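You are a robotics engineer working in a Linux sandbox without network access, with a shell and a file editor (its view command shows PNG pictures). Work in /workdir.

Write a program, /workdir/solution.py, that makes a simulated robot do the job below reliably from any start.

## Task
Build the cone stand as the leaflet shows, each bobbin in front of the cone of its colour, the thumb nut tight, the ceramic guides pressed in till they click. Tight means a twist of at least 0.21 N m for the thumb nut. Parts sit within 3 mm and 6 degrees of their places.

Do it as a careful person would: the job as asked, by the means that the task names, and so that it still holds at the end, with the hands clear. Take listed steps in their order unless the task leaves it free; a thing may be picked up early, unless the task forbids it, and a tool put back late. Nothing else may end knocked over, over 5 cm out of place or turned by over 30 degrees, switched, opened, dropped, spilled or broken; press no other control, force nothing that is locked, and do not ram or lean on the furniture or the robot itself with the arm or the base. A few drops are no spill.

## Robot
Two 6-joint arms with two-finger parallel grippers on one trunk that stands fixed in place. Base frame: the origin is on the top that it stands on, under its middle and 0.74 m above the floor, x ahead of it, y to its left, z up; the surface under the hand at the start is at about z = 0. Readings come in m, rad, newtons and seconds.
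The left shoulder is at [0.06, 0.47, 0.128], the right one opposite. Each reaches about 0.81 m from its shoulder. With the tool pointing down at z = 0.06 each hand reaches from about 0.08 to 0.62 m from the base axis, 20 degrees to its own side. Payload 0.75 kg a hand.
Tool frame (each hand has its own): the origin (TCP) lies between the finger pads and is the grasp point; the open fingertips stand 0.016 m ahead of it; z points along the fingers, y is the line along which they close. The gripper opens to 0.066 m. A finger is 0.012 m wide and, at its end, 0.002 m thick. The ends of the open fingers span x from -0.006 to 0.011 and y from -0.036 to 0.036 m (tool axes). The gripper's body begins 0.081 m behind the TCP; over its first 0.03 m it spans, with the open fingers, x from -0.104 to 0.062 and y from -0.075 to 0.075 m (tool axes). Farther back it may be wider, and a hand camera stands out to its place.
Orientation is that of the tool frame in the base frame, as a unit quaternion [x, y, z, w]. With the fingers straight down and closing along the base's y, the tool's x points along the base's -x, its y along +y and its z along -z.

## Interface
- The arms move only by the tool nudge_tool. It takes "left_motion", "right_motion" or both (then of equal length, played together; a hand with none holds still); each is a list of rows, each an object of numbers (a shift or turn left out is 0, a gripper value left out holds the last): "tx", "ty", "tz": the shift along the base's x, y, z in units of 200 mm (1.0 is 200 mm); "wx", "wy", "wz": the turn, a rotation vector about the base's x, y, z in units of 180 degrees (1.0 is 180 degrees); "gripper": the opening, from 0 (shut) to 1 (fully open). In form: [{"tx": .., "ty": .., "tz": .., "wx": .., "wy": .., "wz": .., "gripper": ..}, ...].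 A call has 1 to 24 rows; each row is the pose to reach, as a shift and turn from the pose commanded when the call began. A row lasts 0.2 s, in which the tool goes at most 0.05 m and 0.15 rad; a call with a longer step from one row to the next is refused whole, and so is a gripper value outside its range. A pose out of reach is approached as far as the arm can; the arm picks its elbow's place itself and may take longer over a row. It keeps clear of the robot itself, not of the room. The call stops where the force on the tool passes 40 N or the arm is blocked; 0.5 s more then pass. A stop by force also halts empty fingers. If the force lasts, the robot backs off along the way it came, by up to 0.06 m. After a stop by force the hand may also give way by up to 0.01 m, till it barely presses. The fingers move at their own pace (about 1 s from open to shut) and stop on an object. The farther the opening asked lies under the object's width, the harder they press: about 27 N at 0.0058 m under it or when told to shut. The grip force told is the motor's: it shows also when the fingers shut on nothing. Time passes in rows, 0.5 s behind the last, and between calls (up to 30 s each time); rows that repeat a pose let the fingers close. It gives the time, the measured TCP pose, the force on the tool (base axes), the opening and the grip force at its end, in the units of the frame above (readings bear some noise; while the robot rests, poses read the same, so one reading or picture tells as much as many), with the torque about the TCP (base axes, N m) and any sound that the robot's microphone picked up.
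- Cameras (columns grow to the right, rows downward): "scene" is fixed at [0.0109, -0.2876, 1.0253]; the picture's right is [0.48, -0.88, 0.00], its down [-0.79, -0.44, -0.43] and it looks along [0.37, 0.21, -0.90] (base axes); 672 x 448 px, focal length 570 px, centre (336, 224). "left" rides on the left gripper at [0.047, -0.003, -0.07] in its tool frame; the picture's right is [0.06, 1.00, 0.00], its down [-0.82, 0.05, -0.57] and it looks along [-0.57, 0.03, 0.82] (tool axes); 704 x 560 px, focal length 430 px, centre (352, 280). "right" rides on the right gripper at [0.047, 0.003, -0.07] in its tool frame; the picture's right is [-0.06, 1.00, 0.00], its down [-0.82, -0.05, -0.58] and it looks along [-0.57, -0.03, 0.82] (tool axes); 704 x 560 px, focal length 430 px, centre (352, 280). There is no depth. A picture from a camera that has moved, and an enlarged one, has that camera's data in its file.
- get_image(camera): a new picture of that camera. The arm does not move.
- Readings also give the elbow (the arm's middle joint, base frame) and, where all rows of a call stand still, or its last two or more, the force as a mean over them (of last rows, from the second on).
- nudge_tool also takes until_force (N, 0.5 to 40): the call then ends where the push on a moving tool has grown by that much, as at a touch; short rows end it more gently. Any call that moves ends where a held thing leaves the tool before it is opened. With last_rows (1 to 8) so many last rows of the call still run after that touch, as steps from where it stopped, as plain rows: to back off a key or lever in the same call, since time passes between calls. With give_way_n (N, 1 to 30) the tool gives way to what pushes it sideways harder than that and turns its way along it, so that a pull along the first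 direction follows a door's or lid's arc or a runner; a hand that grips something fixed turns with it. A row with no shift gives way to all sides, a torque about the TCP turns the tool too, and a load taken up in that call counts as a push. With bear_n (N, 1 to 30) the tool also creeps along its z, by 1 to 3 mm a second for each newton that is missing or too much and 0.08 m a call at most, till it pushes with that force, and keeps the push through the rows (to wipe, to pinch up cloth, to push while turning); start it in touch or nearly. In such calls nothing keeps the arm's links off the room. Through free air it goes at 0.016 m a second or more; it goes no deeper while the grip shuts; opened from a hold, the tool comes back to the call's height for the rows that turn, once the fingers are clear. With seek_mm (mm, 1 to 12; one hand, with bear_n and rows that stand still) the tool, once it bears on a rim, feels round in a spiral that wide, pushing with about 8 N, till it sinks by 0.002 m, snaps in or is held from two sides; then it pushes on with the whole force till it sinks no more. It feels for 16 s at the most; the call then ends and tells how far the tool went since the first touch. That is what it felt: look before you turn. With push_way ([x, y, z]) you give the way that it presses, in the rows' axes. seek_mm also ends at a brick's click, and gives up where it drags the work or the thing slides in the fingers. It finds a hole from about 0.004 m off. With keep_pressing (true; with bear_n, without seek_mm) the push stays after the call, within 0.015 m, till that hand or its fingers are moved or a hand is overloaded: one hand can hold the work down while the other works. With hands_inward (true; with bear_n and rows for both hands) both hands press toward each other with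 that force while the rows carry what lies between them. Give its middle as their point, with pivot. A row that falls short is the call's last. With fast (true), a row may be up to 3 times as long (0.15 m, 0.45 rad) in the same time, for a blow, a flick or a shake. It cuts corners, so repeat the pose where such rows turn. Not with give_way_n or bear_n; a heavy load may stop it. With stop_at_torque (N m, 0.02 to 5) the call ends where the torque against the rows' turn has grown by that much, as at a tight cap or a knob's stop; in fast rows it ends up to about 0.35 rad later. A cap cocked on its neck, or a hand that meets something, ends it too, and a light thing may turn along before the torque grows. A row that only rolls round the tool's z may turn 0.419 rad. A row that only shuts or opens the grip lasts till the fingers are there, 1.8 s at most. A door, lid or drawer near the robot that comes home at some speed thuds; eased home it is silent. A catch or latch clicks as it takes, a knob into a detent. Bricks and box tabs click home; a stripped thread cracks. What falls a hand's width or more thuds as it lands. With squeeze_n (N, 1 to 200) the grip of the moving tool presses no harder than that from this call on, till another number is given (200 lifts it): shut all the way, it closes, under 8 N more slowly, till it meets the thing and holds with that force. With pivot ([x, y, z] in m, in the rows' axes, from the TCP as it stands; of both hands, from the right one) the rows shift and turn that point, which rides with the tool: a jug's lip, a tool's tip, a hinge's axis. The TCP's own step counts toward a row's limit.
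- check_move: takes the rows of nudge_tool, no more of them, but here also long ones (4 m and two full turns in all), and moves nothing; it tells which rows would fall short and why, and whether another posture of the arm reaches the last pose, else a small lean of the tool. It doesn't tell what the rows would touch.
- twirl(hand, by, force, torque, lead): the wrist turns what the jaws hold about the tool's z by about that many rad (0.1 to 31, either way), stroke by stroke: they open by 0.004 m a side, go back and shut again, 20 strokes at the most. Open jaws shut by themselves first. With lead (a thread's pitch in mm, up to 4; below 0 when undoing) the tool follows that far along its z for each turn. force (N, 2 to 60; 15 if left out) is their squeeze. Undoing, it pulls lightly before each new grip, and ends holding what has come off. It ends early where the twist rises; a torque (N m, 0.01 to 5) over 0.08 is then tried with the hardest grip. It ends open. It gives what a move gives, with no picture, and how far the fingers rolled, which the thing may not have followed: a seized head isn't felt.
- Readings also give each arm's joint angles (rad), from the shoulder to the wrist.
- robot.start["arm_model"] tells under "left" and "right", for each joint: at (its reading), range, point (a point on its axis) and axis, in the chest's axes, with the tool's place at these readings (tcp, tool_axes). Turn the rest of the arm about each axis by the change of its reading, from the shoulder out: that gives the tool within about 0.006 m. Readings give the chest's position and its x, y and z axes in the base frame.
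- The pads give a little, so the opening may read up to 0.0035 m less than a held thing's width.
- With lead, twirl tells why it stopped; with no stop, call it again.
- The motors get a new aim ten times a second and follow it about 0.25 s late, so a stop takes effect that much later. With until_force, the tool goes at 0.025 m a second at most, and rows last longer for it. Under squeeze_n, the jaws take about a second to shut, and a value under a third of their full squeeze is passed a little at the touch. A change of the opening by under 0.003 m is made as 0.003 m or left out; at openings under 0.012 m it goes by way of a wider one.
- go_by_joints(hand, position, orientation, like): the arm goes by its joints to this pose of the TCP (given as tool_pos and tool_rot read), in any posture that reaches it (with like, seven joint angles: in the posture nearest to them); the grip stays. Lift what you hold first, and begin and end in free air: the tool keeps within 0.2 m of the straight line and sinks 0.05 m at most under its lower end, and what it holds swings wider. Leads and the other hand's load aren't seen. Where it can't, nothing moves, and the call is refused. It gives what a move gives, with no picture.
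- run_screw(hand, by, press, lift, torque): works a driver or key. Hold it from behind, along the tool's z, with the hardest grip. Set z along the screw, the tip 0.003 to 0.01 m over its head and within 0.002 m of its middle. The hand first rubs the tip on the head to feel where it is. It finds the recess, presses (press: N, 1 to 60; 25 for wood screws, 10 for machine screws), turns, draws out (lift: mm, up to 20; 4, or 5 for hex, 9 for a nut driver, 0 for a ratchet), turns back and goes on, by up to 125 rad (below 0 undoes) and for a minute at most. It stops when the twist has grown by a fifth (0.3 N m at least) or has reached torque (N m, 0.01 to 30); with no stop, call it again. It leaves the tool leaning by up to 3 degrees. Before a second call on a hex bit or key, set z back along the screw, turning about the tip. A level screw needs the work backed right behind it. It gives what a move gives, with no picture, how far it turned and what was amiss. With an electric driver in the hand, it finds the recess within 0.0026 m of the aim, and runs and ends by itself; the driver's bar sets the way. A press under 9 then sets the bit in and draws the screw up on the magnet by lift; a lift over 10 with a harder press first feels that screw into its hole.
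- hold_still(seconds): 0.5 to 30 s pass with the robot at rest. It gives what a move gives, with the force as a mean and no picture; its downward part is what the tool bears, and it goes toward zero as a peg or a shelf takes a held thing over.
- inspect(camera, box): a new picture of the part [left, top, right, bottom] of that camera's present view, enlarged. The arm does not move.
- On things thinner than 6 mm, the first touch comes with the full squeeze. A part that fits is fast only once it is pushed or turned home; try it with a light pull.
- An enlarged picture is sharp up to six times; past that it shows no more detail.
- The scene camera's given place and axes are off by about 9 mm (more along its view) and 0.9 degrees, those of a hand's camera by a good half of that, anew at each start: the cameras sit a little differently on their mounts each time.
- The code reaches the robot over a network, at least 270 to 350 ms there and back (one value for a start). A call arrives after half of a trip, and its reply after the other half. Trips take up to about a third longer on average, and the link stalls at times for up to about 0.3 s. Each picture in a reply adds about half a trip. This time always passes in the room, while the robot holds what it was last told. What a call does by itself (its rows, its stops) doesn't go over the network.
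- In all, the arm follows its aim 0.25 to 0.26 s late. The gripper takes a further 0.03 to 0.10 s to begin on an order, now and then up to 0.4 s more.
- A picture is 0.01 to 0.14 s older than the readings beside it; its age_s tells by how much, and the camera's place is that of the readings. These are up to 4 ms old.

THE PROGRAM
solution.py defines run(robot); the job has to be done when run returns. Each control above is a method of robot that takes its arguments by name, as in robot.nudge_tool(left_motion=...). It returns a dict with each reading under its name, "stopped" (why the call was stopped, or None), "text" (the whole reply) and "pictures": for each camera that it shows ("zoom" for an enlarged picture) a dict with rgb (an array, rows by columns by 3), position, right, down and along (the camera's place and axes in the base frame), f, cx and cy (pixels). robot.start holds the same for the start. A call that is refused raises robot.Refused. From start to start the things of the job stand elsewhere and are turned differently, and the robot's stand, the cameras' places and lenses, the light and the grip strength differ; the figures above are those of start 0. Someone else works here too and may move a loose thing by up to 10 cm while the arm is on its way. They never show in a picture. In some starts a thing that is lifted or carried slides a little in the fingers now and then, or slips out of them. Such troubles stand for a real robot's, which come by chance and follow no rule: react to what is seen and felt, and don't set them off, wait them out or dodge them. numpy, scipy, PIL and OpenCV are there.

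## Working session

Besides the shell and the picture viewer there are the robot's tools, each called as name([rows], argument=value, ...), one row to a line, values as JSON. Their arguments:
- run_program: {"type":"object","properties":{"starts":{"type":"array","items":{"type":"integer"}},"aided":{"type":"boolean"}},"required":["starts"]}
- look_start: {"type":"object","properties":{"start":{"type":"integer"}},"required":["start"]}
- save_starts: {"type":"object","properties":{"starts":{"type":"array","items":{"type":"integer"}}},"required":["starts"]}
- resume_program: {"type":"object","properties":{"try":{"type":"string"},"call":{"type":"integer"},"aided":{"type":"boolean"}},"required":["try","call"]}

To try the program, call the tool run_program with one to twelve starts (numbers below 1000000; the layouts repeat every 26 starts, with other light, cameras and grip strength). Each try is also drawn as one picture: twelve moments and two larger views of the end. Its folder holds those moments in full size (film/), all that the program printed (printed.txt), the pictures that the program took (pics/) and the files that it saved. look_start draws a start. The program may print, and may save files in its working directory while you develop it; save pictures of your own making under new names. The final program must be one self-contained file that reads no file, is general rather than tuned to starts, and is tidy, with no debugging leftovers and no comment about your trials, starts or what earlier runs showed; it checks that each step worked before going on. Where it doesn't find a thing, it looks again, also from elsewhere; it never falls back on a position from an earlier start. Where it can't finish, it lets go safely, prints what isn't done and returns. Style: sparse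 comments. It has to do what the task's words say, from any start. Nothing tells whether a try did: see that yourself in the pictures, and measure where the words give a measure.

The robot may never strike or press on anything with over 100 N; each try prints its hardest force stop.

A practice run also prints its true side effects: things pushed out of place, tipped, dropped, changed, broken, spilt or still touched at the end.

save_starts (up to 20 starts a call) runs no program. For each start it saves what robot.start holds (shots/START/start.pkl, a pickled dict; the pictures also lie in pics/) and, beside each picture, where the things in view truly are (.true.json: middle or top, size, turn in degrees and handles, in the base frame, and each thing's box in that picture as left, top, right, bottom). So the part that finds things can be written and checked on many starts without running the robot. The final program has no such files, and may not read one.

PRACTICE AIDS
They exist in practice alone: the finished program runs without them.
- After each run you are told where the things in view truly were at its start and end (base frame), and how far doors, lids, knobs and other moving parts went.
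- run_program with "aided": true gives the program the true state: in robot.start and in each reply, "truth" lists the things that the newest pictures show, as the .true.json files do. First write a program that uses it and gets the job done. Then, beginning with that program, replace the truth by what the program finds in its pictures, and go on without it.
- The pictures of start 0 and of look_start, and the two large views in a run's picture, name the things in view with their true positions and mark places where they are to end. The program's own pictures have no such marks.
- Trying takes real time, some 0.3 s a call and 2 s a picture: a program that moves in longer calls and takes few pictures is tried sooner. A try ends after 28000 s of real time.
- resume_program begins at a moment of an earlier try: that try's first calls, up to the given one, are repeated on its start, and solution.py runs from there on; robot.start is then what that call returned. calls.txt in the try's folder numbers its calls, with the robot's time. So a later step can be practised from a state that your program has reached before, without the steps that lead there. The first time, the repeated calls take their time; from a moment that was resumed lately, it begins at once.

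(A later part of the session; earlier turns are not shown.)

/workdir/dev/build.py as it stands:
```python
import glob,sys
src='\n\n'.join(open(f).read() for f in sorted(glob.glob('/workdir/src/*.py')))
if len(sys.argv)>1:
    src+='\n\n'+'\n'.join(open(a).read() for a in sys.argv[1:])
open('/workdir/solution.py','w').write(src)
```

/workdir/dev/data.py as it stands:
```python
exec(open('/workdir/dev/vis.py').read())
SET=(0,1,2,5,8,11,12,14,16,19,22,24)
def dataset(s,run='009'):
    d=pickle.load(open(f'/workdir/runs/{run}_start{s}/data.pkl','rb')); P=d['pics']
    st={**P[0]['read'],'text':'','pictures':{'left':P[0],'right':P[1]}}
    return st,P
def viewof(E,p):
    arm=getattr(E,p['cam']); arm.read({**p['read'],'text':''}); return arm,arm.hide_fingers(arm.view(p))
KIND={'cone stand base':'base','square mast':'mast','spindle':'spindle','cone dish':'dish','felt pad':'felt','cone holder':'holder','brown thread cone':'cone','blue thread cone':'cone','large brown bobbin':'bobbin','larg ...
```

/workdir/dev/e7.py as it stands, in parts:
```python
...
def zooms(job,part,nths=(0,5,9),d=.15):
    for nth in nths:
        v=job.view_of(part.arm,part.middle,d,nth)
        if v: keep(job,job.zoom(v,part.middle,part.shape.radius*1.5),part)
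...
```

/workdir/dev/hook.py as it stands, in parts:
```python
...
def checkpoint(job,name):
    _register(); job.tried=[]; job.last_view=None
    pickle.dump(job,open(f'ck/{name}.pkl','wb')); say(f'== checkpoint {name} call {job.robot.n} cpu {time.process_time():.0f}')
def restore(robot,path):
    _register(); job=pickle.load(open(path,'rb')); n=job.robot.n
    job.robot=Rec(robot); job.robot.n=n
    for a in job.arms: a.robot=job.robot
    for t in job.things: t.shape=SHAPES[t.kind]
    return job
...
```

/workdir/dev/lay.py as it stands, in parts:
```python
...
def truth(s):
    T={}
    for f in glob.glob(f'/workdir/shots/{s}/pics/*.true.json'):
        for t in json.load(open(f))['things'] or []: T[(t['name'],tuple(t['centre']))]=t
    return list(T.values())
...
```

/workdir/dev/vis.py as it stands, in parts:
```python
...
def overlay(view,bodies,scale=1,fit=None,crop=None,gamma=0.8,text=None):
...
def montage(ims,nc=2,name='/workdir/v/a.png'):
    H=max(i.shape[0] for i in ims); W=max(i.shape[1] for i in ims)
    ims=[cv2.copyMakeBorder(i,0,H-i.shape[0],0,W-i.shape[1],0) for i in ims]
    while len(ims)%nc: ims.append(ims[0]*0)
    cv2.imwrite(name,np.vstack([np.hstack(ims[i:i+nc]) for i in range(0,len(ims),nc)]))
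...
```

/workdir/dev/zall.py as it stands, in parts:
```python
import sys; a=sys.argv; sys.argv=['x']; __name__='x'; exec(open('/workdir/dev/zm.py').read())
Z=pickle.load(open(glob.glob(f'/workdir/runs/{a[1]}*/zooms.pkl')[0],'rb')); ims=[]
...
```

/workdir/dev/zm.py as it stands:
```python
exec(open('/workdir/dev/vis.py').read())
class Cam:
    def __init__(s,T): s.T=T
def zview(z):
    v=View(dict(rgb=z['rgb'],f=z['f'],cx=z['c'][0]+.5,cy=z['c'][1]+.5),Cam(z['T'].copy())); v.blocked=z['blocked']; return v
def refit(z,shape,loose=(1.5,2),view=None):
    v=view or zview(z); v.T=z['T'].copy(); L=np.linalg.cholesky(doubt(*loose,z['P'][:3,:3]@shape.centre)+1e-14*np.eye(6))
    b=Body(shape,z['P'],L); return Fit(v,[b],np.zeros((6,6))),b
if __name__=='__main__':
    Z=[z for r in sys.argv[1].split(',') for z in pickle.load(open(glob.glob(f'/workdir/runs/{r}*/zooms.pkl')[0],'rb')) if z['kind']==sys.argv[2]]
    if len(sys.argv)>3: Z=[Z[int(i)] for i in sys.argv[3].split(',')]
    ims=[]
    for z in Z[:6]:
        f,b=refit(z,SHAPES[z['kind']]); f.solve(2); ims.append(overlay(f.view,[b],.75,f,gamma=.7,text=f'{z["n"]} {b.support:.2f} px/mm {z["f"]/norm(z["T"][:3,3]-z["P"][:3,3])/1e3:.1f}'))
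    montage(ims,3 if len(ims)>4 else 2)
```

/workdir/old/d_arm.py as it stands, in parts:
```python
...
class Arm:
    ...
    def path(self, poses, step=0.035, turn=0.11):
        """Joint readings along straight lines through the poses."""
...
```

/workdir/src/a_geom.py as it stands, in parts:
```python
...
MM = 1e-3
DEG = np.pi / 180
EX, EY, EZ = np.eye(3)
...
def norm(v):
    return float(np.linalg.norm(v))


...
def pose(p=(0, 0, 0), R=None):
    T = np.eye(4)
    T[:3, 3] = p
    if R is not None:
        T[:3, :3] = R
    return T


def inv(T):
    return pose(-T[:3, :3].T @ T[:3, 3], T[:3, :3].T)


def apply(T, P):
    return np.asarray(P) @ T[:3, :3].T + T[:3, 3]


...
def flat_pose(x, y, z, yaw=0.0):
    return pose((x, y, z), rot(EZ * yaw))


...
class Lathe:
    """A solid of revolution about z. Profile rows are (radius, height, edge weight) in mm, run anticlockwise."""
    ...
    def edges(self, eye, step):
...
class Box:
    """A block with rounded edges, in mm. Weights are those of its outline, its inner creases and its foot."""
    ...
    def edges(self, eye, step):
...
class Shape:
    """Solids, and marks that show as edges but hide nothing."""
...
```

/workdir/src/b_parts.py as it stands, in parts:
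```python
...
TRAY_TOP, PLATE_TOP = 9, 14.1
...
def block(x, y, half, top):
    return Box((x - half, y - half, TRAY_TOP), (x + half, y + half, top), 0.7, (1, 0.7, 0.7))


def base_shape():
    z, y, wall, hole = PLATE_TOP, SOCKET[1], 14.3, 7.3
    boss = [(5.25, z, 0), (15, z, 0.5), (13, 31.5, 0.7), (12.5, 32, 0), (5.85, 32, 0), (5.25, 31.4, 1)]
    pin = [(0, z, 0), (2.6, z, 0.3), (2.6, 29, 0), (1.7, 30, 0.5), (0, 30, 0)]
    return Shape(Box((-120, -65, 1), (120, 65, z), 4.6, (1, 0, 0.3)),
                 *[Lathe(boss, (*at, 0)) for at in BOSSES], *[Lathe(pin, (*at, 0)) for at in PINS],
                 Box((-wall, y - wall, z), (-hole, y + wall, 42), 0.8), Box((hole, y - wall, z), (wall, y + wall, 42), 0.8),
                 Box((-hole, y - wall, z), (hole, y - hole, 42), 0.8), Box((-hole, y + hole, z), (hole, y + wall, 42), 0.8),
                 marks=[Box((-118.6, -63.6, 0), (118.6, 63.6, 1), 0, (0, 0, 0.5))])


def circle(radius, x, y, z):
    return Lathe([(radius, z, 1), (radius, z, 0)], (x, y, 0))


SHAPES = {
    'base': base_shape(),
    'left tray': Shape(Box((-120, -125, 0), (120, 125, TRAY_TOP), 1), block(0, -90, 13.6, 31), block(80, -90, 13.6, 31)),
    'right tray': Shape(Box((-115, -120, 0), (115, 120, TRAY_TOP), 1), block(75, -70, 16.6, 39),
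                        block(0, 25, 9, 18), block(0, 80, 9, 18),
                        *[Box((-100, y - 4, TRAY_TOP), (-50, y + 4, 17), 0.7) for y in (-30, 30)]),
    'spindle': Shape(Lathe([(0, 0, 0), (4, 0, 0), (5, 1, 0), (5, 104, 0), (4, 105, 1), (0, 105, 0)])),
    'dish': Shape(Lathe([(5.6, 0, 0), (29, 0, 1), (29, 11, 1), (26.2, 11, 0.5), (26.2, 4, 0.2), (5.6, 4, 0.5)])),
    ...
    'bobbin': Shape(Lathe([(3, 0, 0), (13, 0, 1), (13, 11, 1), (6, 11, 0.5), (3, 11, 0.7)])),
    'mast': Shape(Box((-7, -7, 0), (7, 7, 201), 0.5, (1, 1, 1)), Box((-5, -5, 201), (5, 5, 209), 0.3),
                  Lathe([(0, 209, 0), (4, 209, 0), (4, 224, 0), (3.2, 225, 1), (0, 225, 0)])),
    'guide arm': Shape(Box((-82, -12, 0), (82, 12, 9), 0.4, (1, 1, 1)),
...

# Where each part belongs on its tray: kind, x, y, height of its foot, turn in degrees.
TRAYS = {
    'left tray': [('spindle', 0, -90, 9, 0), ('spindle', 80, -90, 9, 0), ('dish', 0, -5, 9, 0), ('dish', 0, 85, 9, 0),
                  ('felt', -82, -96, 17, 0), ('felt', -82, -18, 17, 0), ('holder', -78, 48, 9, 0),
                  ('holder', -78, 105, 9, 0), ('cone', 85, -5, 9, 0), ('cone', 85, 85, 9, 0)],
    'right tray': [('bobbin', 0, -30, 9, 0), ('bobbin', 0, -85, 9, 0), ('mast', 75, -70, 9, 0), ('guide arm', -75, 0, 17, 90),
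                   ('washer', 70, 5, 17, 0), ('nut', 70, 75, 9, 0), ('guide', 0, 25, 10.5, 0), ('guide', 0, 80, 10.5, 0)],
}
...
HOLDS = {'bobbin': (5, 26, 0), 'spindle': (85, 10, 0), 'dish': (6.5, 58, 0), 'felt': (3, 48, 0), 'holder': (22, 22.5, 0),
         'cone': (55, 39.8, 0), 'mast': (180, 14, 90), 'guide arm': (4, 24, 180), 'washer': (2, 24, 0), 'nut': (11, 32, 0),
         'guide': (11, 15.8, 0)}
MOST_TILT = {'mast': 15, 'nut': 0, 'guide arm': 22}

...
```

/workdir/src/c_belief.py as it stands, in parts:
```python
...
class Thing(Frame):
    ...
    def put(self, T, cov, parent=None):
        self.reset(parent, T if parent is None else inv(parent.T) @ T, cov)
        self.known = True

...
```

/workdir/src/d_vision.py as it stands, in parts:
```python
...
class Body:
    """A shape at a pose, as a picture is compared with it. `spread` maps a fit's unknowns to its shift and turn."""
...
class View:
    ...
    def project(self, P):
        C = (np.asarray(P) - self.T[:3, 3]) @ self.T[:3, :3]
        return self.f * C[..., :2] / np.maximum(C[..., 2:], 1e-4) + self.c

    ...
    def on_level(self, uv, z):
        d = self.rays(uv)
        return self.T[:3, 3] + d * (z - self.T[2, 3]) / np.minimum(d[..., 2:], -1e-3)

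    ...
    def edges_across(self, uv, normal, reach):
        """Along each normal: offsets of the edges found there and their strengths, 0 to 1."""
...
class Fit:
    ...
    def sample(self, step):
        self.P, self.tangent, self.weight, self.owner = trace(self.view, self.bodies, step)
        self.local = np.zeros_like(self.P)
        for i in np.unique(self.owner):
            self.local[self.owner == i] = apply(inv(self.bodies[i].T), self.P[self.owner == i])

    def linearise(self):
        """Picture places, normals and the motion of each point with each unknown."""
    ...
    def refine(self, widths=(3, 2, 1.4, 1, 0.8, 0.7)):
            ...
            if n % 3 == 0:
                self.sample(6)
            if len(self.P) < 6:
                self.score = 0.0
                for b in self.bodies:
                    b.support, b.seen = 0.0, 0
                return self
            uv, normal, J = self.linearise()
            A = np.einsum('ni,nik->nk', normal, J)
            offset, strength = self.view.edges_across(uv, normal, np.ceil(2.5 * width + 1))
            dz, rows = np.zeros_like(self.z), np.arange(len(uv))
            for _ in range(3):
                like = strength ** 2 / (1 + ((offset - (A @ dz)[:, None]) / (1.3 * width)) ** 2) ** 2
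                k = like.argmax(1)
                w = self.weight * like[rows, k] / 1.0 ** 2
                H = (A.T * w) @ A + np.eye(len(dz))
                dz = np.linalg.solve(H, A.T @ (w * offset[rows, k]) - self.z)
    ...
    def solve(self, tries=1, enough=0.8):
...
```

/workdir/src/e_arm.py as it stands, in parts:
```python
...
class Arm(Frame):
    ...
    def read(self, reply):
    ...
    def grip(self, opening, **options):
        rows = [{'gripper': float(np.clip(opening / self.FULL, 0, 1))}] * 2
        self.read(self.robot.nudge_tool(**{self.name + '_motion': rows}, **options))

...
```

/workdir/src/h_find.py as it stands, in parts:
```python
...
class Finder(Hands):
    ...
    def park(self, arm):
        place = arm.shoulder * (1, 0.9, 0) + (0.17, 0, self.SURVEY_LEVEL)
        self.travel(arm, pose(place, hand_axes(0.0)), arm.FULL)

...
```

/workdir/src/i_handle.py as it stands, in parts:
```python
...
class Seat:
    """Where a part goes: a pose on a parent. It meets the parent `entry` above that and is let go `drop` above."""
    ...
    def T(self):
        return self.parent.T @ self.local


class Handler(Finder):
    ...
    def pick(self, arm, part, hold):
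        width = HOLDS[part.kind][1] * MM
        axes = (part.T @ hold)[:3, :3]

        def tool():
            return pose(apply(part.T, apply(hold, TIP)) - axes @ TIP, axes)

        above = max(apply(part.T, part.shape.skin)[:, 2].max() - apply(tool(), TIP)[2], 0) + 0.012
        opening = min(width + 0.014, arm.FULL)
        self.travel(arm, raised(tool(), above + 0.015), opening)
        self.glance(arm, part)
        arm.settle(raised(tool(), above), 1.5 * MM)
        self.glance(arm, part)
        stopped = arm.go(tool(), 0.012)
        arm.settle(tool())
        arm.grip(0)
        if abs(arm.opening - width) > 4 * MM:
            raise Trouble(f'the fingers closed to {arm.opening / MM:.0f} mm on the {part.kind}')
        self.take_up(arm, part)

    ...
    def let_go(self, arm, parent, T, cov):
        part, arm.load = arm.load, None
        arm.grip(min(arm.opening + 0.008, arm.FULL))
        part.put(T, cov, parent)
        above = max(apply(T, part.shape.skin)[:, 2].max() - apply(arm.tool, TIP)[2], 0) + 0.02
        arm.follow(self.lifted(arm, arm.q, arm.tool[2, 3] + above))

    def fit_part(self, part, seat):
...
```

View /workdir/v/a.png

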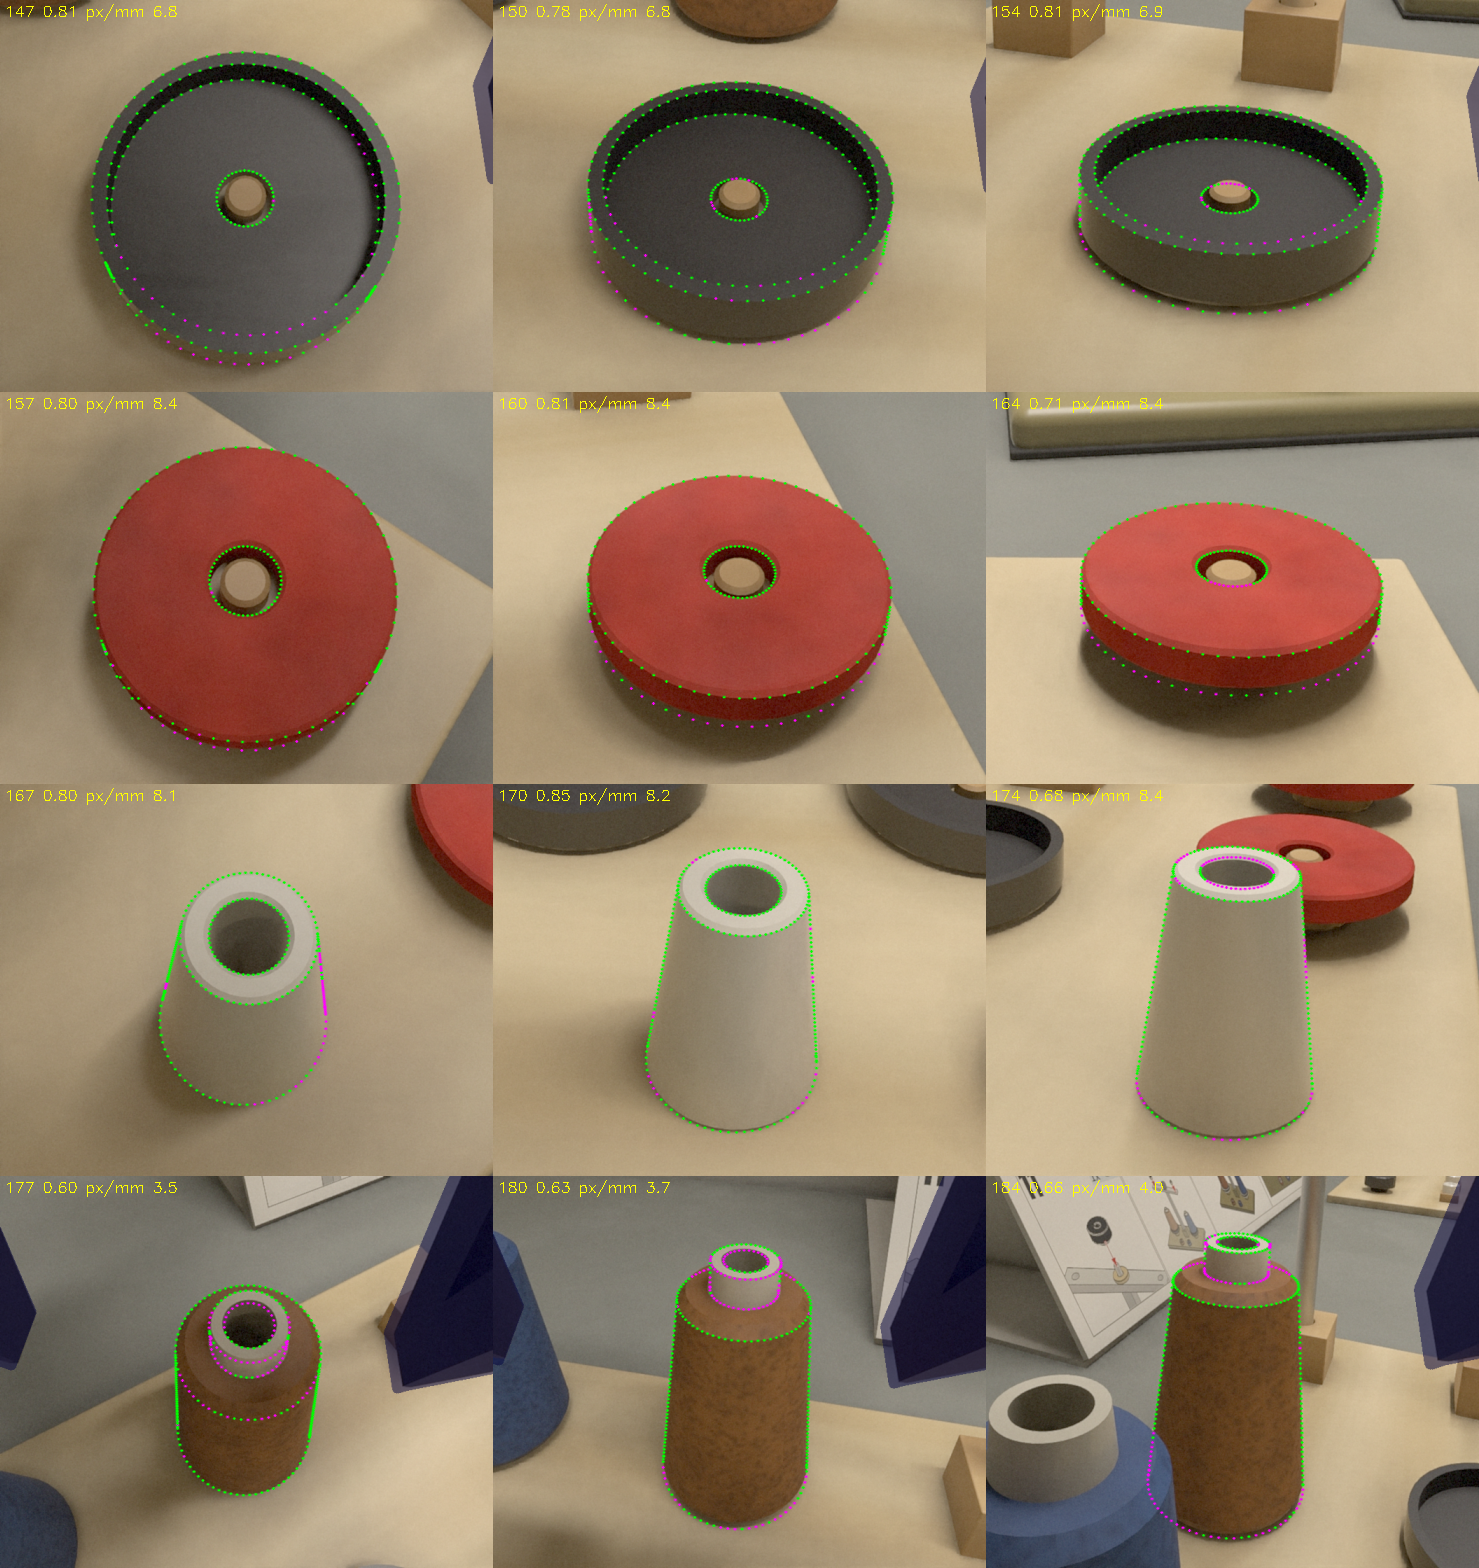

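```bash
cd /workdir; export OMP_NUM_THREADS=1; cat > dev/refit.py <<'EOF'
import sys; argv=sys.argv; sys.argv=['x']; __name__='x'; exec(open('/workdir/dev/zm.py').read())
from scipy.spatial import cKDTree
def bundle(Z,make,p0,sd=1.0,loose=(1.0,1.5),widths=(8,6,4,3,2,1.5,1,1),occl=True):
    names=list(p0); p=np.array([p0[k] for k in names],float); start=p.copy(); F=[]
    for z in Z:
        f,b=refit(z,make(**p0),loose)
        if occl: f.bodies+= [Body(SHAPES[k],T,traced=False) for k,T in z.get('others',[])]; f.start=(f.start[0],[x.T.copy() for x in f.bodies])
        f.solve(2); F.append((f,b))
    for width in widths:
        S=make(**dict(zip(names,p))); SS=[make(**dict(zip(names,p+1e-3*e))) for e in np.eye(len(p))]
        H=np.eye(len(p))/sd**2; g=(start-p)/sd**2; back=[]
        for f,b in F:
            b.shape=S; f.sample(5); uv,n,J=f.linearise(); A=np.einsum('ni,nik->nk',n,J); v=f.view
            eye=apply(inv(b.T),v.T[:3,3]); e0=S.edges(eye,5/v.f)[:,:3]; ix=cKDTree(e0).query(f.local)[1]; B=[]
            for s in SS:
                e=s.edges(eye,5/v.f)[:,:3]; d=(e[ix]-e0[ix]) if len(e)==len(e0) else e[cKDTree(e).query(f.local)[1]]*0
                B.append(((v.project(apply(b.T,f.local+d))-v.project(apply(b.T,f.local)))*n).sum(1)/1e-3)
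            B=np.array(B).T; off,st=v.edges_across(uv,n,np.ceil(2.5*width+1)); like=st**2/(1+(off/(1.3*width))**2)**2; k=like.argmax(1); r=np.arange(len(k))
            w=f.weight*like[r,k]*.3; o=off[r,k]; Haa=(A.T*w)@A+np.eye(6); Hab=(A.T*w)@B; ga=A.T@(w*o)-f.z; Hi=np.linalg.inv(Haa)
            H+=(B.T*w)@B-Hab.T@Hi@Hab; g+=B.T@(w*o)-Hab.T@Hi@ga; back.append((Hi,ga,Hab))
        dp=np.linalg.solve(H,g); p+=dp
        for (f,b),(Hi,ga,Hab) in zip(F,back): f.put(f.z+Hi@(ga-Hab@dp))
    S=make(**dict(zip(names,p)))
    for f,b in F: b.shape=S; f.refine((1,.7))
    print({k:round(float(x),2) for k,x in zip(names,p)},np.round([b.support for f,b in F],2),np.round([norm(f.z) for f,b in F],1))
    return [overlay(f.view,[b],.5,f,gamma=.6,text=f'{b.support:.2f}') for f,b in F]
def load(kind,runs=('016','017')): return [z for r in runs for z in pickle.load(open(glob.glob(f'/workdir/runs/{r}*/zooms.pkl')[0],'rb')) if z['kind']==kind]
L=lambda *rows:Shape(Lathe(rows))
JOBS={
'bobbin':(lambda a,b,t,l1,l2,h:L((h,0,0),(13,0,.6),(13,a,.4),(t,a,.6),(t,b,0),(13,b,.7),(13,11,.7),(l1,11,1),(l2,11,1),(h,11,.7)),dict(a=1.2,b=9.8,t=12.2,l1=11.7,l2=6,h=3)),
'dish':(lambda c,ri,zf,h,H:L((h,0,0),(29-c,0,0),(29,c,1),(29,H,1),(ri,H,.5),(ri,zf,.3),(h,zf,.5)),dict(c=1,ri=26.2,zf=4,h=5.6,H=11)),
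'felt':(lambda c,h,d:L((h+d,0,0),(24-c,0,0),(24,c,1),(24,6-c,1),(24-c,6,.3),(h+d,6,.3),(h,6-d,1),(h,d,0)),dict(c=1,h=5.7,d=.8)),
'holder':(lambda c,rt,c2,h,d:L((h+d,0,.5),(14-c,0,.3),(14,c,1),(rt,36-c2,1),(rt-c2,36,.4),(h+d,36,.3),(h,36-d,1),(h,d,.5)),dict(c=.6,rt=9.5,c2=.7,h=5.5,d=.7)),
'cone':(lambda r0,z0,r1,z1,r2,z2,r3,r4,h:L((14,0,0),(23,0,0),(r0,z0,.5),(r1,z1,.4),(r2,z2,.3),(r3,z2,1),(r4,82,1),(h,82,1)),dict(r0=25,z0=2,r1=18.5,z1=70,r2=15.5,z2=73,r3=9.6,r4=9,h=6.3)),
'washer':(lambda c,h,d:L((h+d,0,0),(12-c,0,0),(12,c,1),(12,4-c,1),(12-c,4,.6),(h+d,4,.6),(h,4-d,1),(h,d,0)),dict(c=.5,h=4.4,d=.5)),
'nut':(lambda R,z0,c,h,d,H:L((h,0,0),(10,0,0),(10,z0-.6,0),(R,z0,1),(R,H-c,1),(R-c,H,.4),(h+d,H,.5),(h,H-d,1)),dict(R=15.8,z0=7.5,c=.7,h=4.3,d=.7,H=18)),
'guide':(lambda R,z0,c,H,s,h,zh:L((h,0,.5),(3.8,0,.5),(4.8,1,1),(4.8,7.5,0),(R,z0,1),(R,H-c,1),(R-c,H,.4),(s,H,.5),(h,zh,.5)),dict(R=7.9,z0=7.5,c=.8,H=16.5,s=3.8,h=1.9,zh=14.5)),
}
if len(argv)>1:
    ims=[]
    for k in argv[1].split(','): print(k,end=' '); ims+=bundle(load(k),*JOBS[k])[:3]
    montage(ims,4)
EOF
python3 dev/refit.py bobbin,dish,felt,holder,cone,washer,nut,guide
```

```text
bobbin {'a': 0.95, 'b': 9.84, 't': 12.22, 'l1': 11.7, 'l2': 6.0, 'h': 3.08} [0.83 0.79] [1.1 1.7]
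dish {'c': 0.46, 'ri': 26.17, 'zf': 4.29, 'h': 5.52, 'H': 11.21} [0.83 0.82 0.86] [0.4 0.3 0.3]
felt {'c': 0.67, 'h': 5.73, 'd': 0.69} [0.86 0.9  0.78] [0.7 0.7 0.6]
holder {'c': 0.14, 'rt': 9.57, 'c2': 0.73, 'h': 5.51, 'd': 0.75} [0.83 0.85 0.79] [0.2 0.8 0.8]
cone {'r0': 25.29, 'z0': 1.43, 'r1': 18.43, 'z1': 69.82, 'r2': 16.03, 'z2': 72.98, 'r3': 10.05, 'r4': 9.04, 'h': 6.3} [0.89 0.92 0.89] [0.8 0.2 0.2]
washer {'c': 0.38, 'h': 4.52, 'd': 0.43} [0.78] [0.5]
nut {'R': 15.92, 'z0': 7.04, 'c': 0.61, 'h': 4.28, 'd': 0.75, 'H': 18.41} [0.49 0.64] [1.1 0.6]
guide {'R': 8.02, 'z0': 7.8, 'c': 1.03, 'H': 16.79, 's': 3.96, 'h': 1.94, 'zh': 13.77} [0.92 0.91 0.88] [0.1 0.1 0.2]
```

```bash
cd /workdir; export OMP_NUM_THREADS=1; python3 - <<'EOF'
p='/workdir/src/b_parts.py'; s=open(p).read()
import re
def rep(kind,text):
    global s
    s,n=re.subn(r"    '%s': Shape\(Lathe\(.*\n"%kind,lambda m:"    '%s': %s,\n"%(kind,text),s,1); assert n==1,kind
rep('spindle',"turned((0, 0, 0), (4, 0, 0.5), (5, 1, 0.5), (5, 104, 0.7), (4, 105, 1), (0, 105, 0))")
rep('dish',"turned((5.55, 0, 0), (28.3, 0, 0), (29, 0.7, 1), (29, 11, 1), (26.2, 11, 0.5), (26.2, 4.1, 0.3), (5.55, 4.1, 0.5))")
rep('felt',"turned((6.4, 0, 0), (23.3, 0, 0), (24, 0.7, 1), (24, 5.3, 1), (23.3, 6, 0.2), (6.4, 6, 0.2), (5.7, 5.3, 1), (5.7, 0.7, 0))")
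rep('holder',"turned((6.2, 0, 0.3), (13.6, 0, 0), (14, 0.4, 1), (9.55, 35.3, 1), (8.8, 36, 0.3), (6.25, 36, 0.2), (5.5, 35.25, 1),\n                     (5.5, 0.7, 0.7))")
rep('cone',"turned((14, 0, 0), (23, 0, 0), (25.2, 1.6, 0.5), (18.4, 69.8, 0.4), (16, 73, 0.3), (10.05, 73, 1), (9.05, 82, 1),\n                   (6.3, 82, 1))")
rep('bobbin',"turned((3.05, 0, 0), (13, 0, 0.6), (13, 1.1, 0.4), (12.2, 1.1, 0.6), (12.2, 9.85, 0), (13, 9.85, 0.7), (13, 11, 0.7),\n                     (11.7, 11, 1), (6, 11, 1), (3.05, 11, 0.7))")
rep('washer',"turned((5, 0, 0), (11.6, 0, 0), (12, 0.4, 1), (12, 3.6, 1), (11.6, 4, 0.5), (4.95, 4, 0.5), (4.5, 3.55, 1), (4.5, 0.4, 0))")
rep('nut',"turned((4.3, 0, 0), (10, 0, 0.5), (10, 6.4, 0), (15.9, 7, 1), (15.9, 17.6, 1), (15.3, 18.2, 0.3), (5, 18.2, 0.3), (4.3, 17.5, 1))")
rep('guide',"turned((2, 0, 0.5), (3.8, 0, 0.5), (4.8, 1, 1), (4.8, 7.5, 0.3), (8, 7.5, 1), (8, 15.5, 1), (7, 16.5, 0.4), (4, 16.5, 0.5),\n                    (1.95, 13.6, 0.5))")
s=s.replace("def circle(","def turned(*profile):\n    return Shape(Lathe(profile))\n\n\ndef circle(")
s=s.replace("Box((-115, -120, 0), (115, 120, TRAY_TOP), 1)","Box((-125, -120, 0), (115, 120, TRAY_TOP), 1)")
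open(p,'w').write(s)
EOF
cat > dev/t15.py <<'EOF'
import sys; sys.argv=['x']; __name__='x'; exec(open('/workdir/dev/zm.py').read())
Z=pickle.load(open('runs/017_start13/zooms.pkl','rb')); ims=[]
for z in [z for z in Z if z['kind'] in('mast','guide arm')][:5]:
    f,b=refit(z,SHAPES[z['kind']]); f.solve(2); ims.append(overlay(f.view,[b],.7,f,gamma=.6,text=f'{z["n"]} {b.support:.2f}'))
for z in [z for z in pickle.load(open('runs/010_start24/zooms.pkl','rb')) if z['kind']=='guide']:
    f,b=refit(z,SHAPES[z['kind']],(3,12)); f.solve(8); ims.append(overlay(f.view,[b],.7,f,gamma=.6,text=f'{z["n"]} {b.support:.2f}'))
montage(ims,3)
EOF
python3 dev/t15.py
```

```text
<stdin>:5: DeprecationWarning: 'count' is passed as positional argument
```

View /workdir/v/a.png

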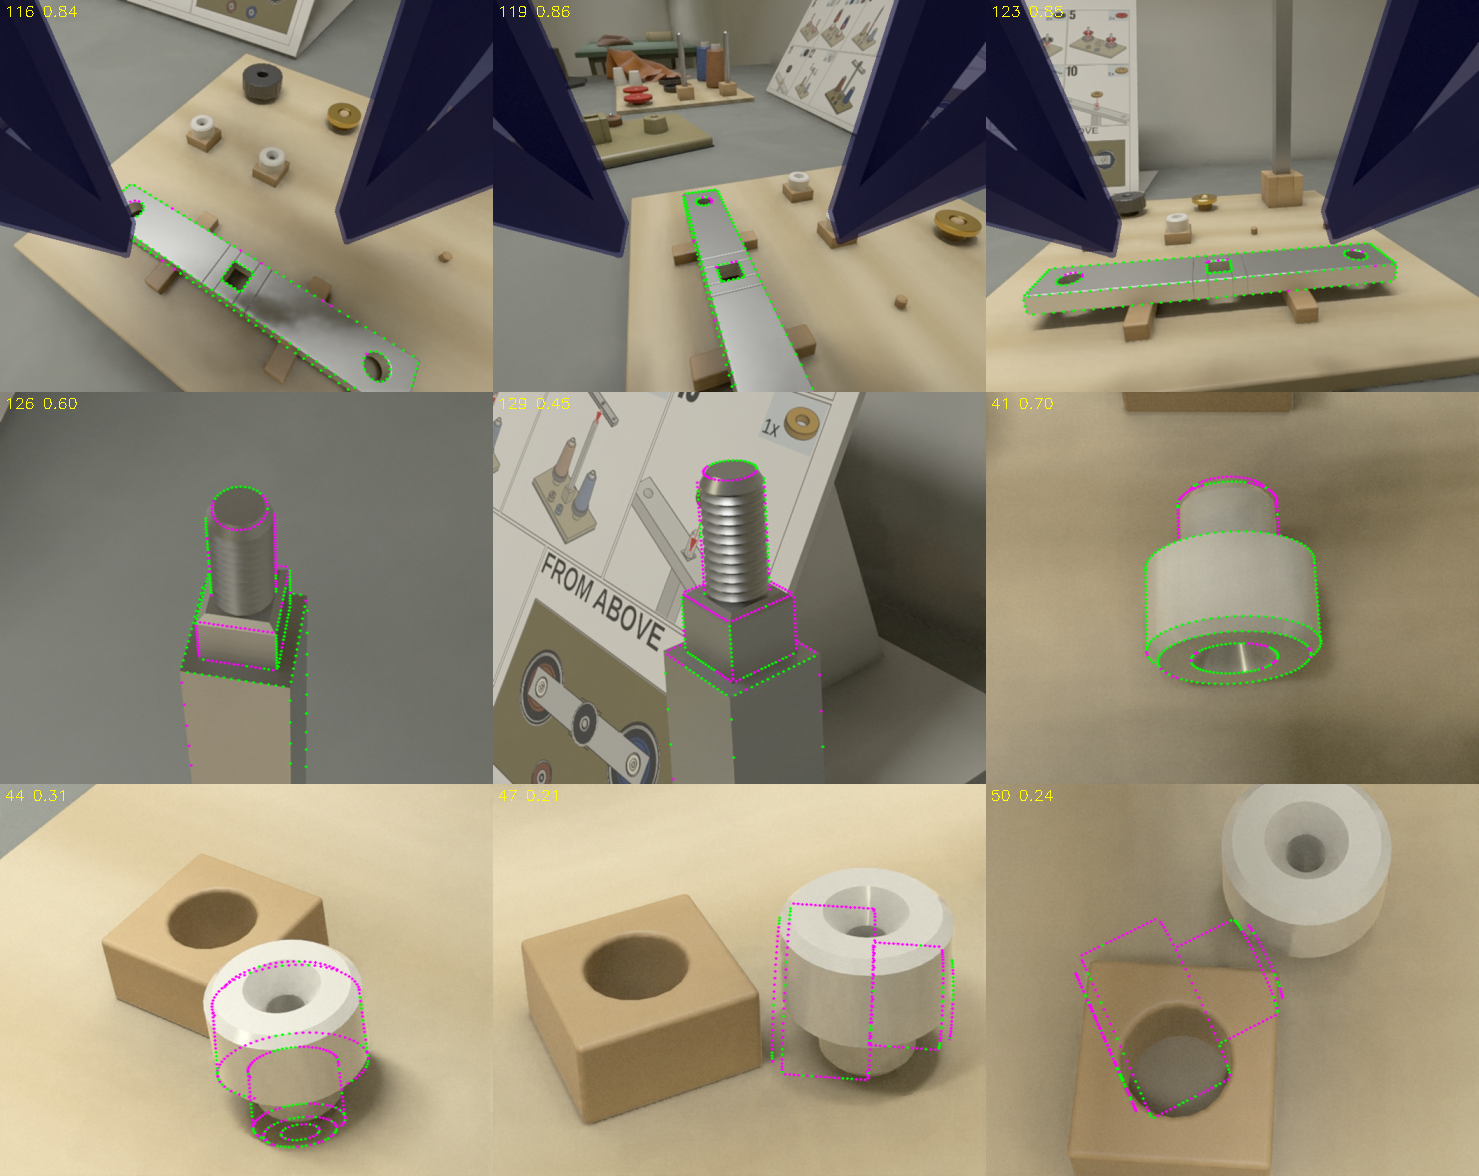

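```bash
cd /workdir; export OMP_NUM_THREADS=1; cat > dev/t16.py <<'EOF'
import sys; sys.argv=['x']; exec(open('/workdir/dev/refit.py').read())
G=load('guide',('010',))
for z,uv in zip(G[1:],((300,250),(400,200),(310,95))):
    v=zview(z); uv=np.array([704,560])-np.array([(290,240),(385,195),(320,75)][G.index(z)-1] if 0 else uv)/.7 if 0 else None
G2=[G[0]]
for z,uv in zip(G[1:3],((288,188),(380,122))):
    v=zview(z); p=v.on_level(np.array([704,560])-np.array(uv)/.7,.009+.0165-.001); z['P']=pose(p-EZ*.0165); G2.append(z)
mk=lambda s,c,z0,R,H:L((2,0,.5),(s-c,0,.5),(s,c,1),(s,z0,.3),(R,z0,1),(R,z0+8,1),(R-1,z0+9,.4),(4,z0+9,.5),(1.95,z0+6.1,.5))
ims=bundle(G2,mk,dict(s=4.8,c=1,z0=7.5,R=8,H=0),loose=(2.5,3))
def mast(t,z1,c,z2,r,d,z0):
    return Shape(Box((-7,-7,0),(7,7,z0),.3,(1,1,1)),Box((-t,-t,z0),(t,t,z1),.1,(1,1,.5)),Lathe([(0,z1,0),(r,z1,0),(r,z2-d,.3),(r-d,z2,1),(0,z2,0)]))
ims+=bundle(load('mast',('017',)),mast,dict(t=5,z1=208,c=1,z2=225,r=3.9,d=1,z0=201),loose=(1,.3))
def rt(x0,x1,y0,y1,ry,rw,rx0,rx1,fr):
    return Shape(Box((x0,y0,0),(x1,y1,9),1),block(75,-70,16.6,39),block(0,25,9,18),block(0,80,9,18),*[Box((rx0,y-rw,9),(rx1,y+rw,17),.7) for y in(-ry,ry)],Lathe([(0,9,0),(fr,9,.7),(fr,17,.7),(0,17,0)],(70,5,0)))
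ims+=bundle(load('right tray',('017',)),rt,dict(x0=-122,x1=115,y0=-120,y1=120,ry=33,rw=4.5,rx0=-103,rx1=-47,fr=7.7),sd=5,widths=(20,14,10,8,6,4,3,2,1.5,1,1))[:7]
montage(ims,4)
EOF
python3 dev/t16.py
cat > dev/t17.py <<'EOF'
exec(open('/workdir/dev/vis.py').read()); sys.path.insert(0,'/workdir/dev'); from lay import truth
exec(open('/workdir/dev/data.py').read().split('\n',1)[1])
for s in range(26):
    T=truth(s); g=lambda n:[t for t in T if n in t['name']]
    sp=sorted(g('spindle'),key=lambda t:t['centre'][0])[0]; L=flat_pose(*sp['centre'][:2],0,(sp['yaw']-90)*DEG)@pose((0,.09,0))
    m=g('mast')[0]; R=flat_pose(*m['centre'][:2],0,(m['yaw']+90)*DEG)@pose((-.075,.07,0)); out=[]
    for t in T:
        k=KIND.get(t['name'])
        for name,F in(('left tray',L),('right tray',R)):
            c=[(x,y) for kk,x,y,z,_ in TRAYS[name] if kk==k]
            if c:
                p=apply(inv(F),t['centre'])*1e3; d=min(np.hypot(p[0]-x,p[1]-y) for x,y in c)
                if d>4 or t['tilt']>1: out.append(f"{k}({p[0]:.0f},{p[1]:.0f},{p[2]:.0f}) t{t['tilt']}")
    print(s,*out)
EOF
python3 dev/t17.py
```

```text
{'s': 4.6, 'c': 0.21, 'z0': 6.37, 'R': 8.02, 'H': 0.0} [0.77 0.83 0.76] [0.8 1.3 1.1]
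{'t': 5.02, 'z1': 208.45, 'c': 1.0, 'z2': 225.32, 'r': 3.91, 'd': 0.98, 'z0': 201.03} [0.85 0.76 0.65] [0.7 0.9 0.8]
0 holder(-103,104,27) t0 bobbin(19,-99,15) t0
1 holder(56,55,27) t0 cone(102,120,50) t0
2 holder(-81,161,11) t97 bobbin(-15,-18,15) t0
3 holder(-107,115,27) t0 holder(-63,53,27) t0
4 cone(99,-39,50) t0
5 holder(-75,66,27) t0 holder(152,-115,11) t97
6 holder(-70,150,11) t97 holder(-72,80,27) t0 bobbin(-11,-13,15) t0
7 holder(-104,122,27) t0 bobbin(-16,-29,15) t0
8 dish(2,118,15) t0 holder(-93,160,11) t97 holder(-90,72,27) t0
9 dish(2,119,15) t0 bobbin(14,-24,15) t0
10 bobbin(12,-19,15) t0
11 holder(-80,151,11) t97 holder(-58,58,27) t0
12 cone(98,119,50) t0
13 holder(-109,124,27) t0
14 holder(-88,123,27) t0
15 bobbin(13,-74,15) t0
16 holder(-99,140,22) t23 holder(-96,48,27) t0 bobbin(-15,-15,15) t0
17 holder(-59,54,27) t0
18
19 holder(-102,154,11) t97
20
21 bobbin(9,-60,15) t0 cone(76,124,50) t0 bobbin(13,-17,15) t0
22 holder(-152,118,11) t97 holder(-64,59,27) t0
23 holder(-97,45,27) t0
24 holder(-151,113,11) t97
25 holder(-67,90,27) t0Traceback (most recent call last):
  File "/workdir/dev/t16.py", line 15, in <module>
    ims+=bundle(load('right tray',('017',)),rt,dict(x0=-122,x1=115,y0=-120,y1=120,ry=33,rw=4.5,rx0=-103,rx1=-47,fr=7.7),sd=5,widths=(20,14,10,8,6,4,3,2,1.5,1,1))[:7]
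         ~~~~~~^^^^^^^^^^^^^^^^^^^^^^^^^^^^^^^^^^^^^^^^^^^^^^^^^^^^^^^^^^^^^^^^^^^^^^^^^^^^^^^^^^^^^^^^^^^^^^^^^^^^^^^^^^^^^^^^^^^^^^^^^^^^^^^^^^^^^^^^^^^^^^^^^^
  File "<string>", line 18, in bundle
  File "/workdir/src/d_vision.py", line 72, in edges_across
    gx, gy = (cv2.remap(g, at, None, cv2.INTER_CUBIC, borderMode=cv2.BORDER_REPLICATE) for g in (self.gx, self.gy))
    ^^^^^^
  File "/workdir/src/d_vision.py", line 72, in <genexpr>
    gx, gy = (cv2.remap(g, at, None, cv2.INTER_CUBIC, borderMode=cv2.BORDER_REPLICATE) for g in (self.gx, self.gy))
              ~~~~~~~~~^^^^^^^^^^^^^^^^^^^^^^^^^^^^^^^^^^^^^^^^^^^^^^^^^^^^^^^^^^^^^^^
cv2.error: OpenCV(4.12.0) /io/opencv/modules/imgproc/src/imgwarp.cpp:1703: error: (-215:Assertion failed) !_map1.empty() in function 'remap'
```

```bash
cd /workdir; export OMP_NUM_THREADS=1; sed -i 's/        f.solve(2); F.append((f,b))/        f.solve(2); F+=[(f,b)]*(len(f.P)>30)/' dev/refit.py; python3 - <<'EOF'
s=open('/workdir/dev/t16.py').read()
a=s.index("G=load("); b=s.index("def rt(")
open('/workdir/dev/t16.py','w').write(s[:a]+"ims=[]\n"+s[b:].replace("[:7]","[:8]"))
EOF
python3 dev/t16.py
```

```text
{'x0': -125.13, 'x1': 114.86, 'y0': -119.93, 'y1': 120.0, 'ry': 35.02, 'rw': 4.98, 'rx0': -100.02, 'rx1': -50.04, 'fr': 10.78} [0.8  0.88 0.85 0.89 0.81 0.83 0.85 0.86 0.81 0.96] [0.2 0.2 0.2 0.2 0.2 0.5 0.2 0.3 0.4 0.2]
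```

```bash
cd /workdir; python3 - <<'EOF'
p='/workdir/src/b_parts.py'; s=open(p).read()
a=s.index("    'left tray': Shape("); b=s.index("    'spindle': ")
s=s[:a]+"""    'left tray': Shape(Box((-120, -125, 0), (120, 125, TRAY_TOP), 1), block(0, -90, 13.6, 31), block(80, -90, 13.6, 31),
                       *[peg(x, y, 4, 14) for x, y in ((0, -5), (0, 85), (-78, 48), (-78, 105), (85, -5), (85, 85))],
                       peg(-82, -96, 12, 17), peg(-82, -18, 12, 17)),
    'right tray': Shape(Box((-125, -120, 0), (115, 120, TRAY_TOP), 1), block(75, -70, 16.6, 39),
                        block(0, 25, 9, 18), block(0, 80, 9, 18),
                        *[Box((-100, y - 5, TRAY_TOP), (-50, y + 5, 17), 0.7) for y in (-35, 35)],
                        peg(0, -30, 2, 14), peg(0, -85, 2, 14), peg(70, 75, 3, 14), peg(70, 5, 7.5, 17)),
"""+s[b:]
s=s.replace("def base_shape():","def peg(x, y, radius, top):\n    return Lathe([(0, TRAY_TOP, 0), (radius, TRAY_TOP, 0), (radius, top, 0), (0, top, 0)], (x, y, 0))\n\n\ndef base_shape():")
a=s.index("    'guide': turned("); b=s.index("}\n\n# Where each")
s=s[:a]+"""    'guide': turned((2, 0, 0.5), (3.9, 0, 0.5), (4.65, 0.7, 1), (4.65, 7, 0.3), (8, 7, 1), (8, 15, 1), (7, 16, 0.4), (4, 16, 0.5),
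                    (1.95, 13.1, 0.5)),
"""+s[b:]
s=s.replace("('guide', 0, 25, 10.5, 0), ('guide', 0, 80, 10.5, 0)","('guide', 0, 25, 11, 0), ('guide', 0, 80, 11, 0)")
s=s.replace("""Box((-7, -7, 0), (7, 7, 201), 0.5, (1, 1, 1)), Box((-5, -5, 201), (5, 5, 209), 0.3),
                  Lathe([(0, 209, 0), (4, 209, 0), (4, 224, 0), (3.2, 225, 1), (0, 225, 0)])),""","""Box((-7, -7, 0), (7, 7, 201), 0.3, (1, 1, 1)), Box((-5, -5, 201), (5, 5, 208.4), 0.1, (1, 1, 0.5)),
                  Lathe([(0, 208.4, 0), (3.9, 208.4, 0), (3.9, 224.2, 0.3), (2.95, 225.2, 1), (0, 225.2, 0)])),""")
s=s.replace("MOST_TILT =","SQUEEZE = {'felt': 6}\nMOST_TILT =")
open(p,'w').write(s)
p='/workdir/src/i_handle.py'; s=open(p).read()
s=s.replace("""        arm.grip(0)
        if abs(arm.opening - width) > 4 * MM:""","""        arm.grip(0, squeeze_n=SQUEEZE.get(part.kind, 200))
        if not -(8 if part.kind in SQUEEZE else 4) * MM < arm.opening - width < 3 * MM:""")
s=s.replace("        arm.grip(min(arm.opening + 0.008, arm.FULL))","        arm.grip(min((HOLDS[part.kind][1] + 6) * MM, arm.FULL))")
open(p,'w').write(s)
EOF
cat > dev/e9.py <<'EOF'
def parts(job,kind,colour=None): return [t for t in job.things if t.kind==kind and not t.fitted and colour in(None,t.colour)]
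def run(robot):
    job=restore(robot,'/workdir/runs/016_start13/ck/dish.pkl'); b=job.base
    for kind,z,drop in(('felt',21.9,9),('holder',27.9,0)):
        for sp in job.spindles: job.fit_part(parts(job,kind)[0],Seat(sp,0,0,z,105-z,drop))
        checkpoint(job,kind)
    for sp,c in zip(job.spindles,('brown','blue')): job.fit_part(parts(job,'cone',c)[0],Seat(sp,0,0,27.9,105-27.9,2))
    job.park(job.left); checkpoint(job,'cone')
EOF
python3 dev/build.py dev/hook.py dev/e9.py
```

```text
(no output)
```

resume_program(try="016_start13", call=179)

```text
start 13: the program crashed; ended at 410 s after 11 calls; force stops 0; side effects: cs pad1 is still touched; picture: runs/018_start13/film.png
truly, at the start (base frame, m): cone stand base middle [0.37, -0.066, 0.021], turned -178.0 degrees; square mast middle [0.436, -0.397, 0.121], turned -93.0 degrees; spindle middle [0.355, 0.14, 0.062], turned 90.0 degrees; cone dish middle [0.355, 0.315, 0.015], turned 90.0 degrees; felt pad middle [0.273, 0.212, 0.02], turned 90.0 degrees; cone holder middle [0.246, 0.354, 0.027], turned -127.0 degrees; brown thread cone middle [0.44, 0.225, 0.05], turned 90.0 degrees; large brown bobbin middle [0.361, -0.409, 0.015], turned 87.0 degrees; spindle middle [0.435, 0.14, 0.062], turned 90.0 degrees; cone dish middle [0.355, 0.225, 0.015], turned 90.0 degrees; felt pad middle [0.273, 0.134, 0.02], turned 90.0 degrees; cone holder middle [0.277, 0.278, 0.027], turned 90.0 degrees; blue thread cone middle [0.44, 0.315, 0.05], turned 90.0 degrees; large blue bobbin middle [0.363, -0.354, 0.015], turned 87.0 degrees; guide arm middle [0.29, -0.32, 0.022], turned -93.0 degrees; thick washer middle [0.435, -0.322, 0.019], turned 87.0 degrees
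truly, at the end (base frame, m): cone stand base middle [0.214, -0.047, 0.021], turned -170.0 degrees; square mast middle [0.435, -0.398, 0.121], turned -93.0 degrees; spindle middle [0.282, -0.045, 0.067], turned 70.0 degrees; cone dish middle [0.149, -0.068, 0.038], turned -20.0 degrees; brown thread cone middle [0.44, 0.225, 0.05], turned 90.0 degrees; large brown bobbin middle [0.233, 0.001, 0.02], turned 100.0 degrees; spindle middle [0.149, -0.068, 0.067], turned 54.0 degrees; cone dish middle [0.282, -0.045, 0.038], turned 10.0 degrees; felt pad middle [0.282, -0.046, 0.143], turned 24.0 degrees; blue thread cone middle [0.44, 0.315, 0.05], turned 90.0 degrees; large blue bobbin middle [0.181, -0.008, 0.02], turned 40.0 degrees; guide arm middle [0.289, -0.32, 0.022], turned -93.0 degrees; thick washer middle [0.434, -0.323, 0.019], turned 87.0 degrees; thumb nut middle [0.438, -0.253, 0.018], turned 87.0 degrees; ceramic thread guide middle [0.368, -0.244, 0.019], turned 87.0 degrees; ceramic thread guide middle [0.365, -0.299, 0.019], turned 87.0 degrees
  [181] track 0.80 z2.0 0.8s base74 left85 righ83 bobb61 nut45 felt84 felt79 hold60 cone59
plan felt left tilt 22 take -0 put -66 4.2s
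  [183] track 0.85 z1.7 0.3s left88 felt83 felt91 cone77
  [185] track 0.86 z1.0 0.3s left86 felt86 felt88 cone80
  grip 43.3 4.6
  [190] track 0.70 z0.8 0.7s base78 righ70 mast80 wash55 nut63 guid57 dish69 MISS felt 0.34 MISS guide 0.27 MISS spindle 0.38
Traceback (most recent call last):
  File "solution.py", line 1735, in run
    for sp in job.spindles: job.fit_part(parts(job,kind)[0],Seat(sp,0,0,z,105-z,drop))
                            ~~~~~~~~~~~~^^^^^^^^^^^^^^^^^^^^^^^^^^^^^^^^^^^^^^^^^^^^^^
  File "solution.py", line 1571, in fit_part
    self.mate(arm, seat, axes)
    ~~~~~~~~~^^^^^^^^^^^^^^^^^
  File "solution.py", line 1539, in mate
    self.glance(arm, part)
    ~~~~~~~~~~~^^^^^^^^^^^
  File "solution.py", line 1492, in glance
    raise Trouble(f'the {part.kind} does not show where it should be')
sol.Trouble: the felt does not show where it should be
```

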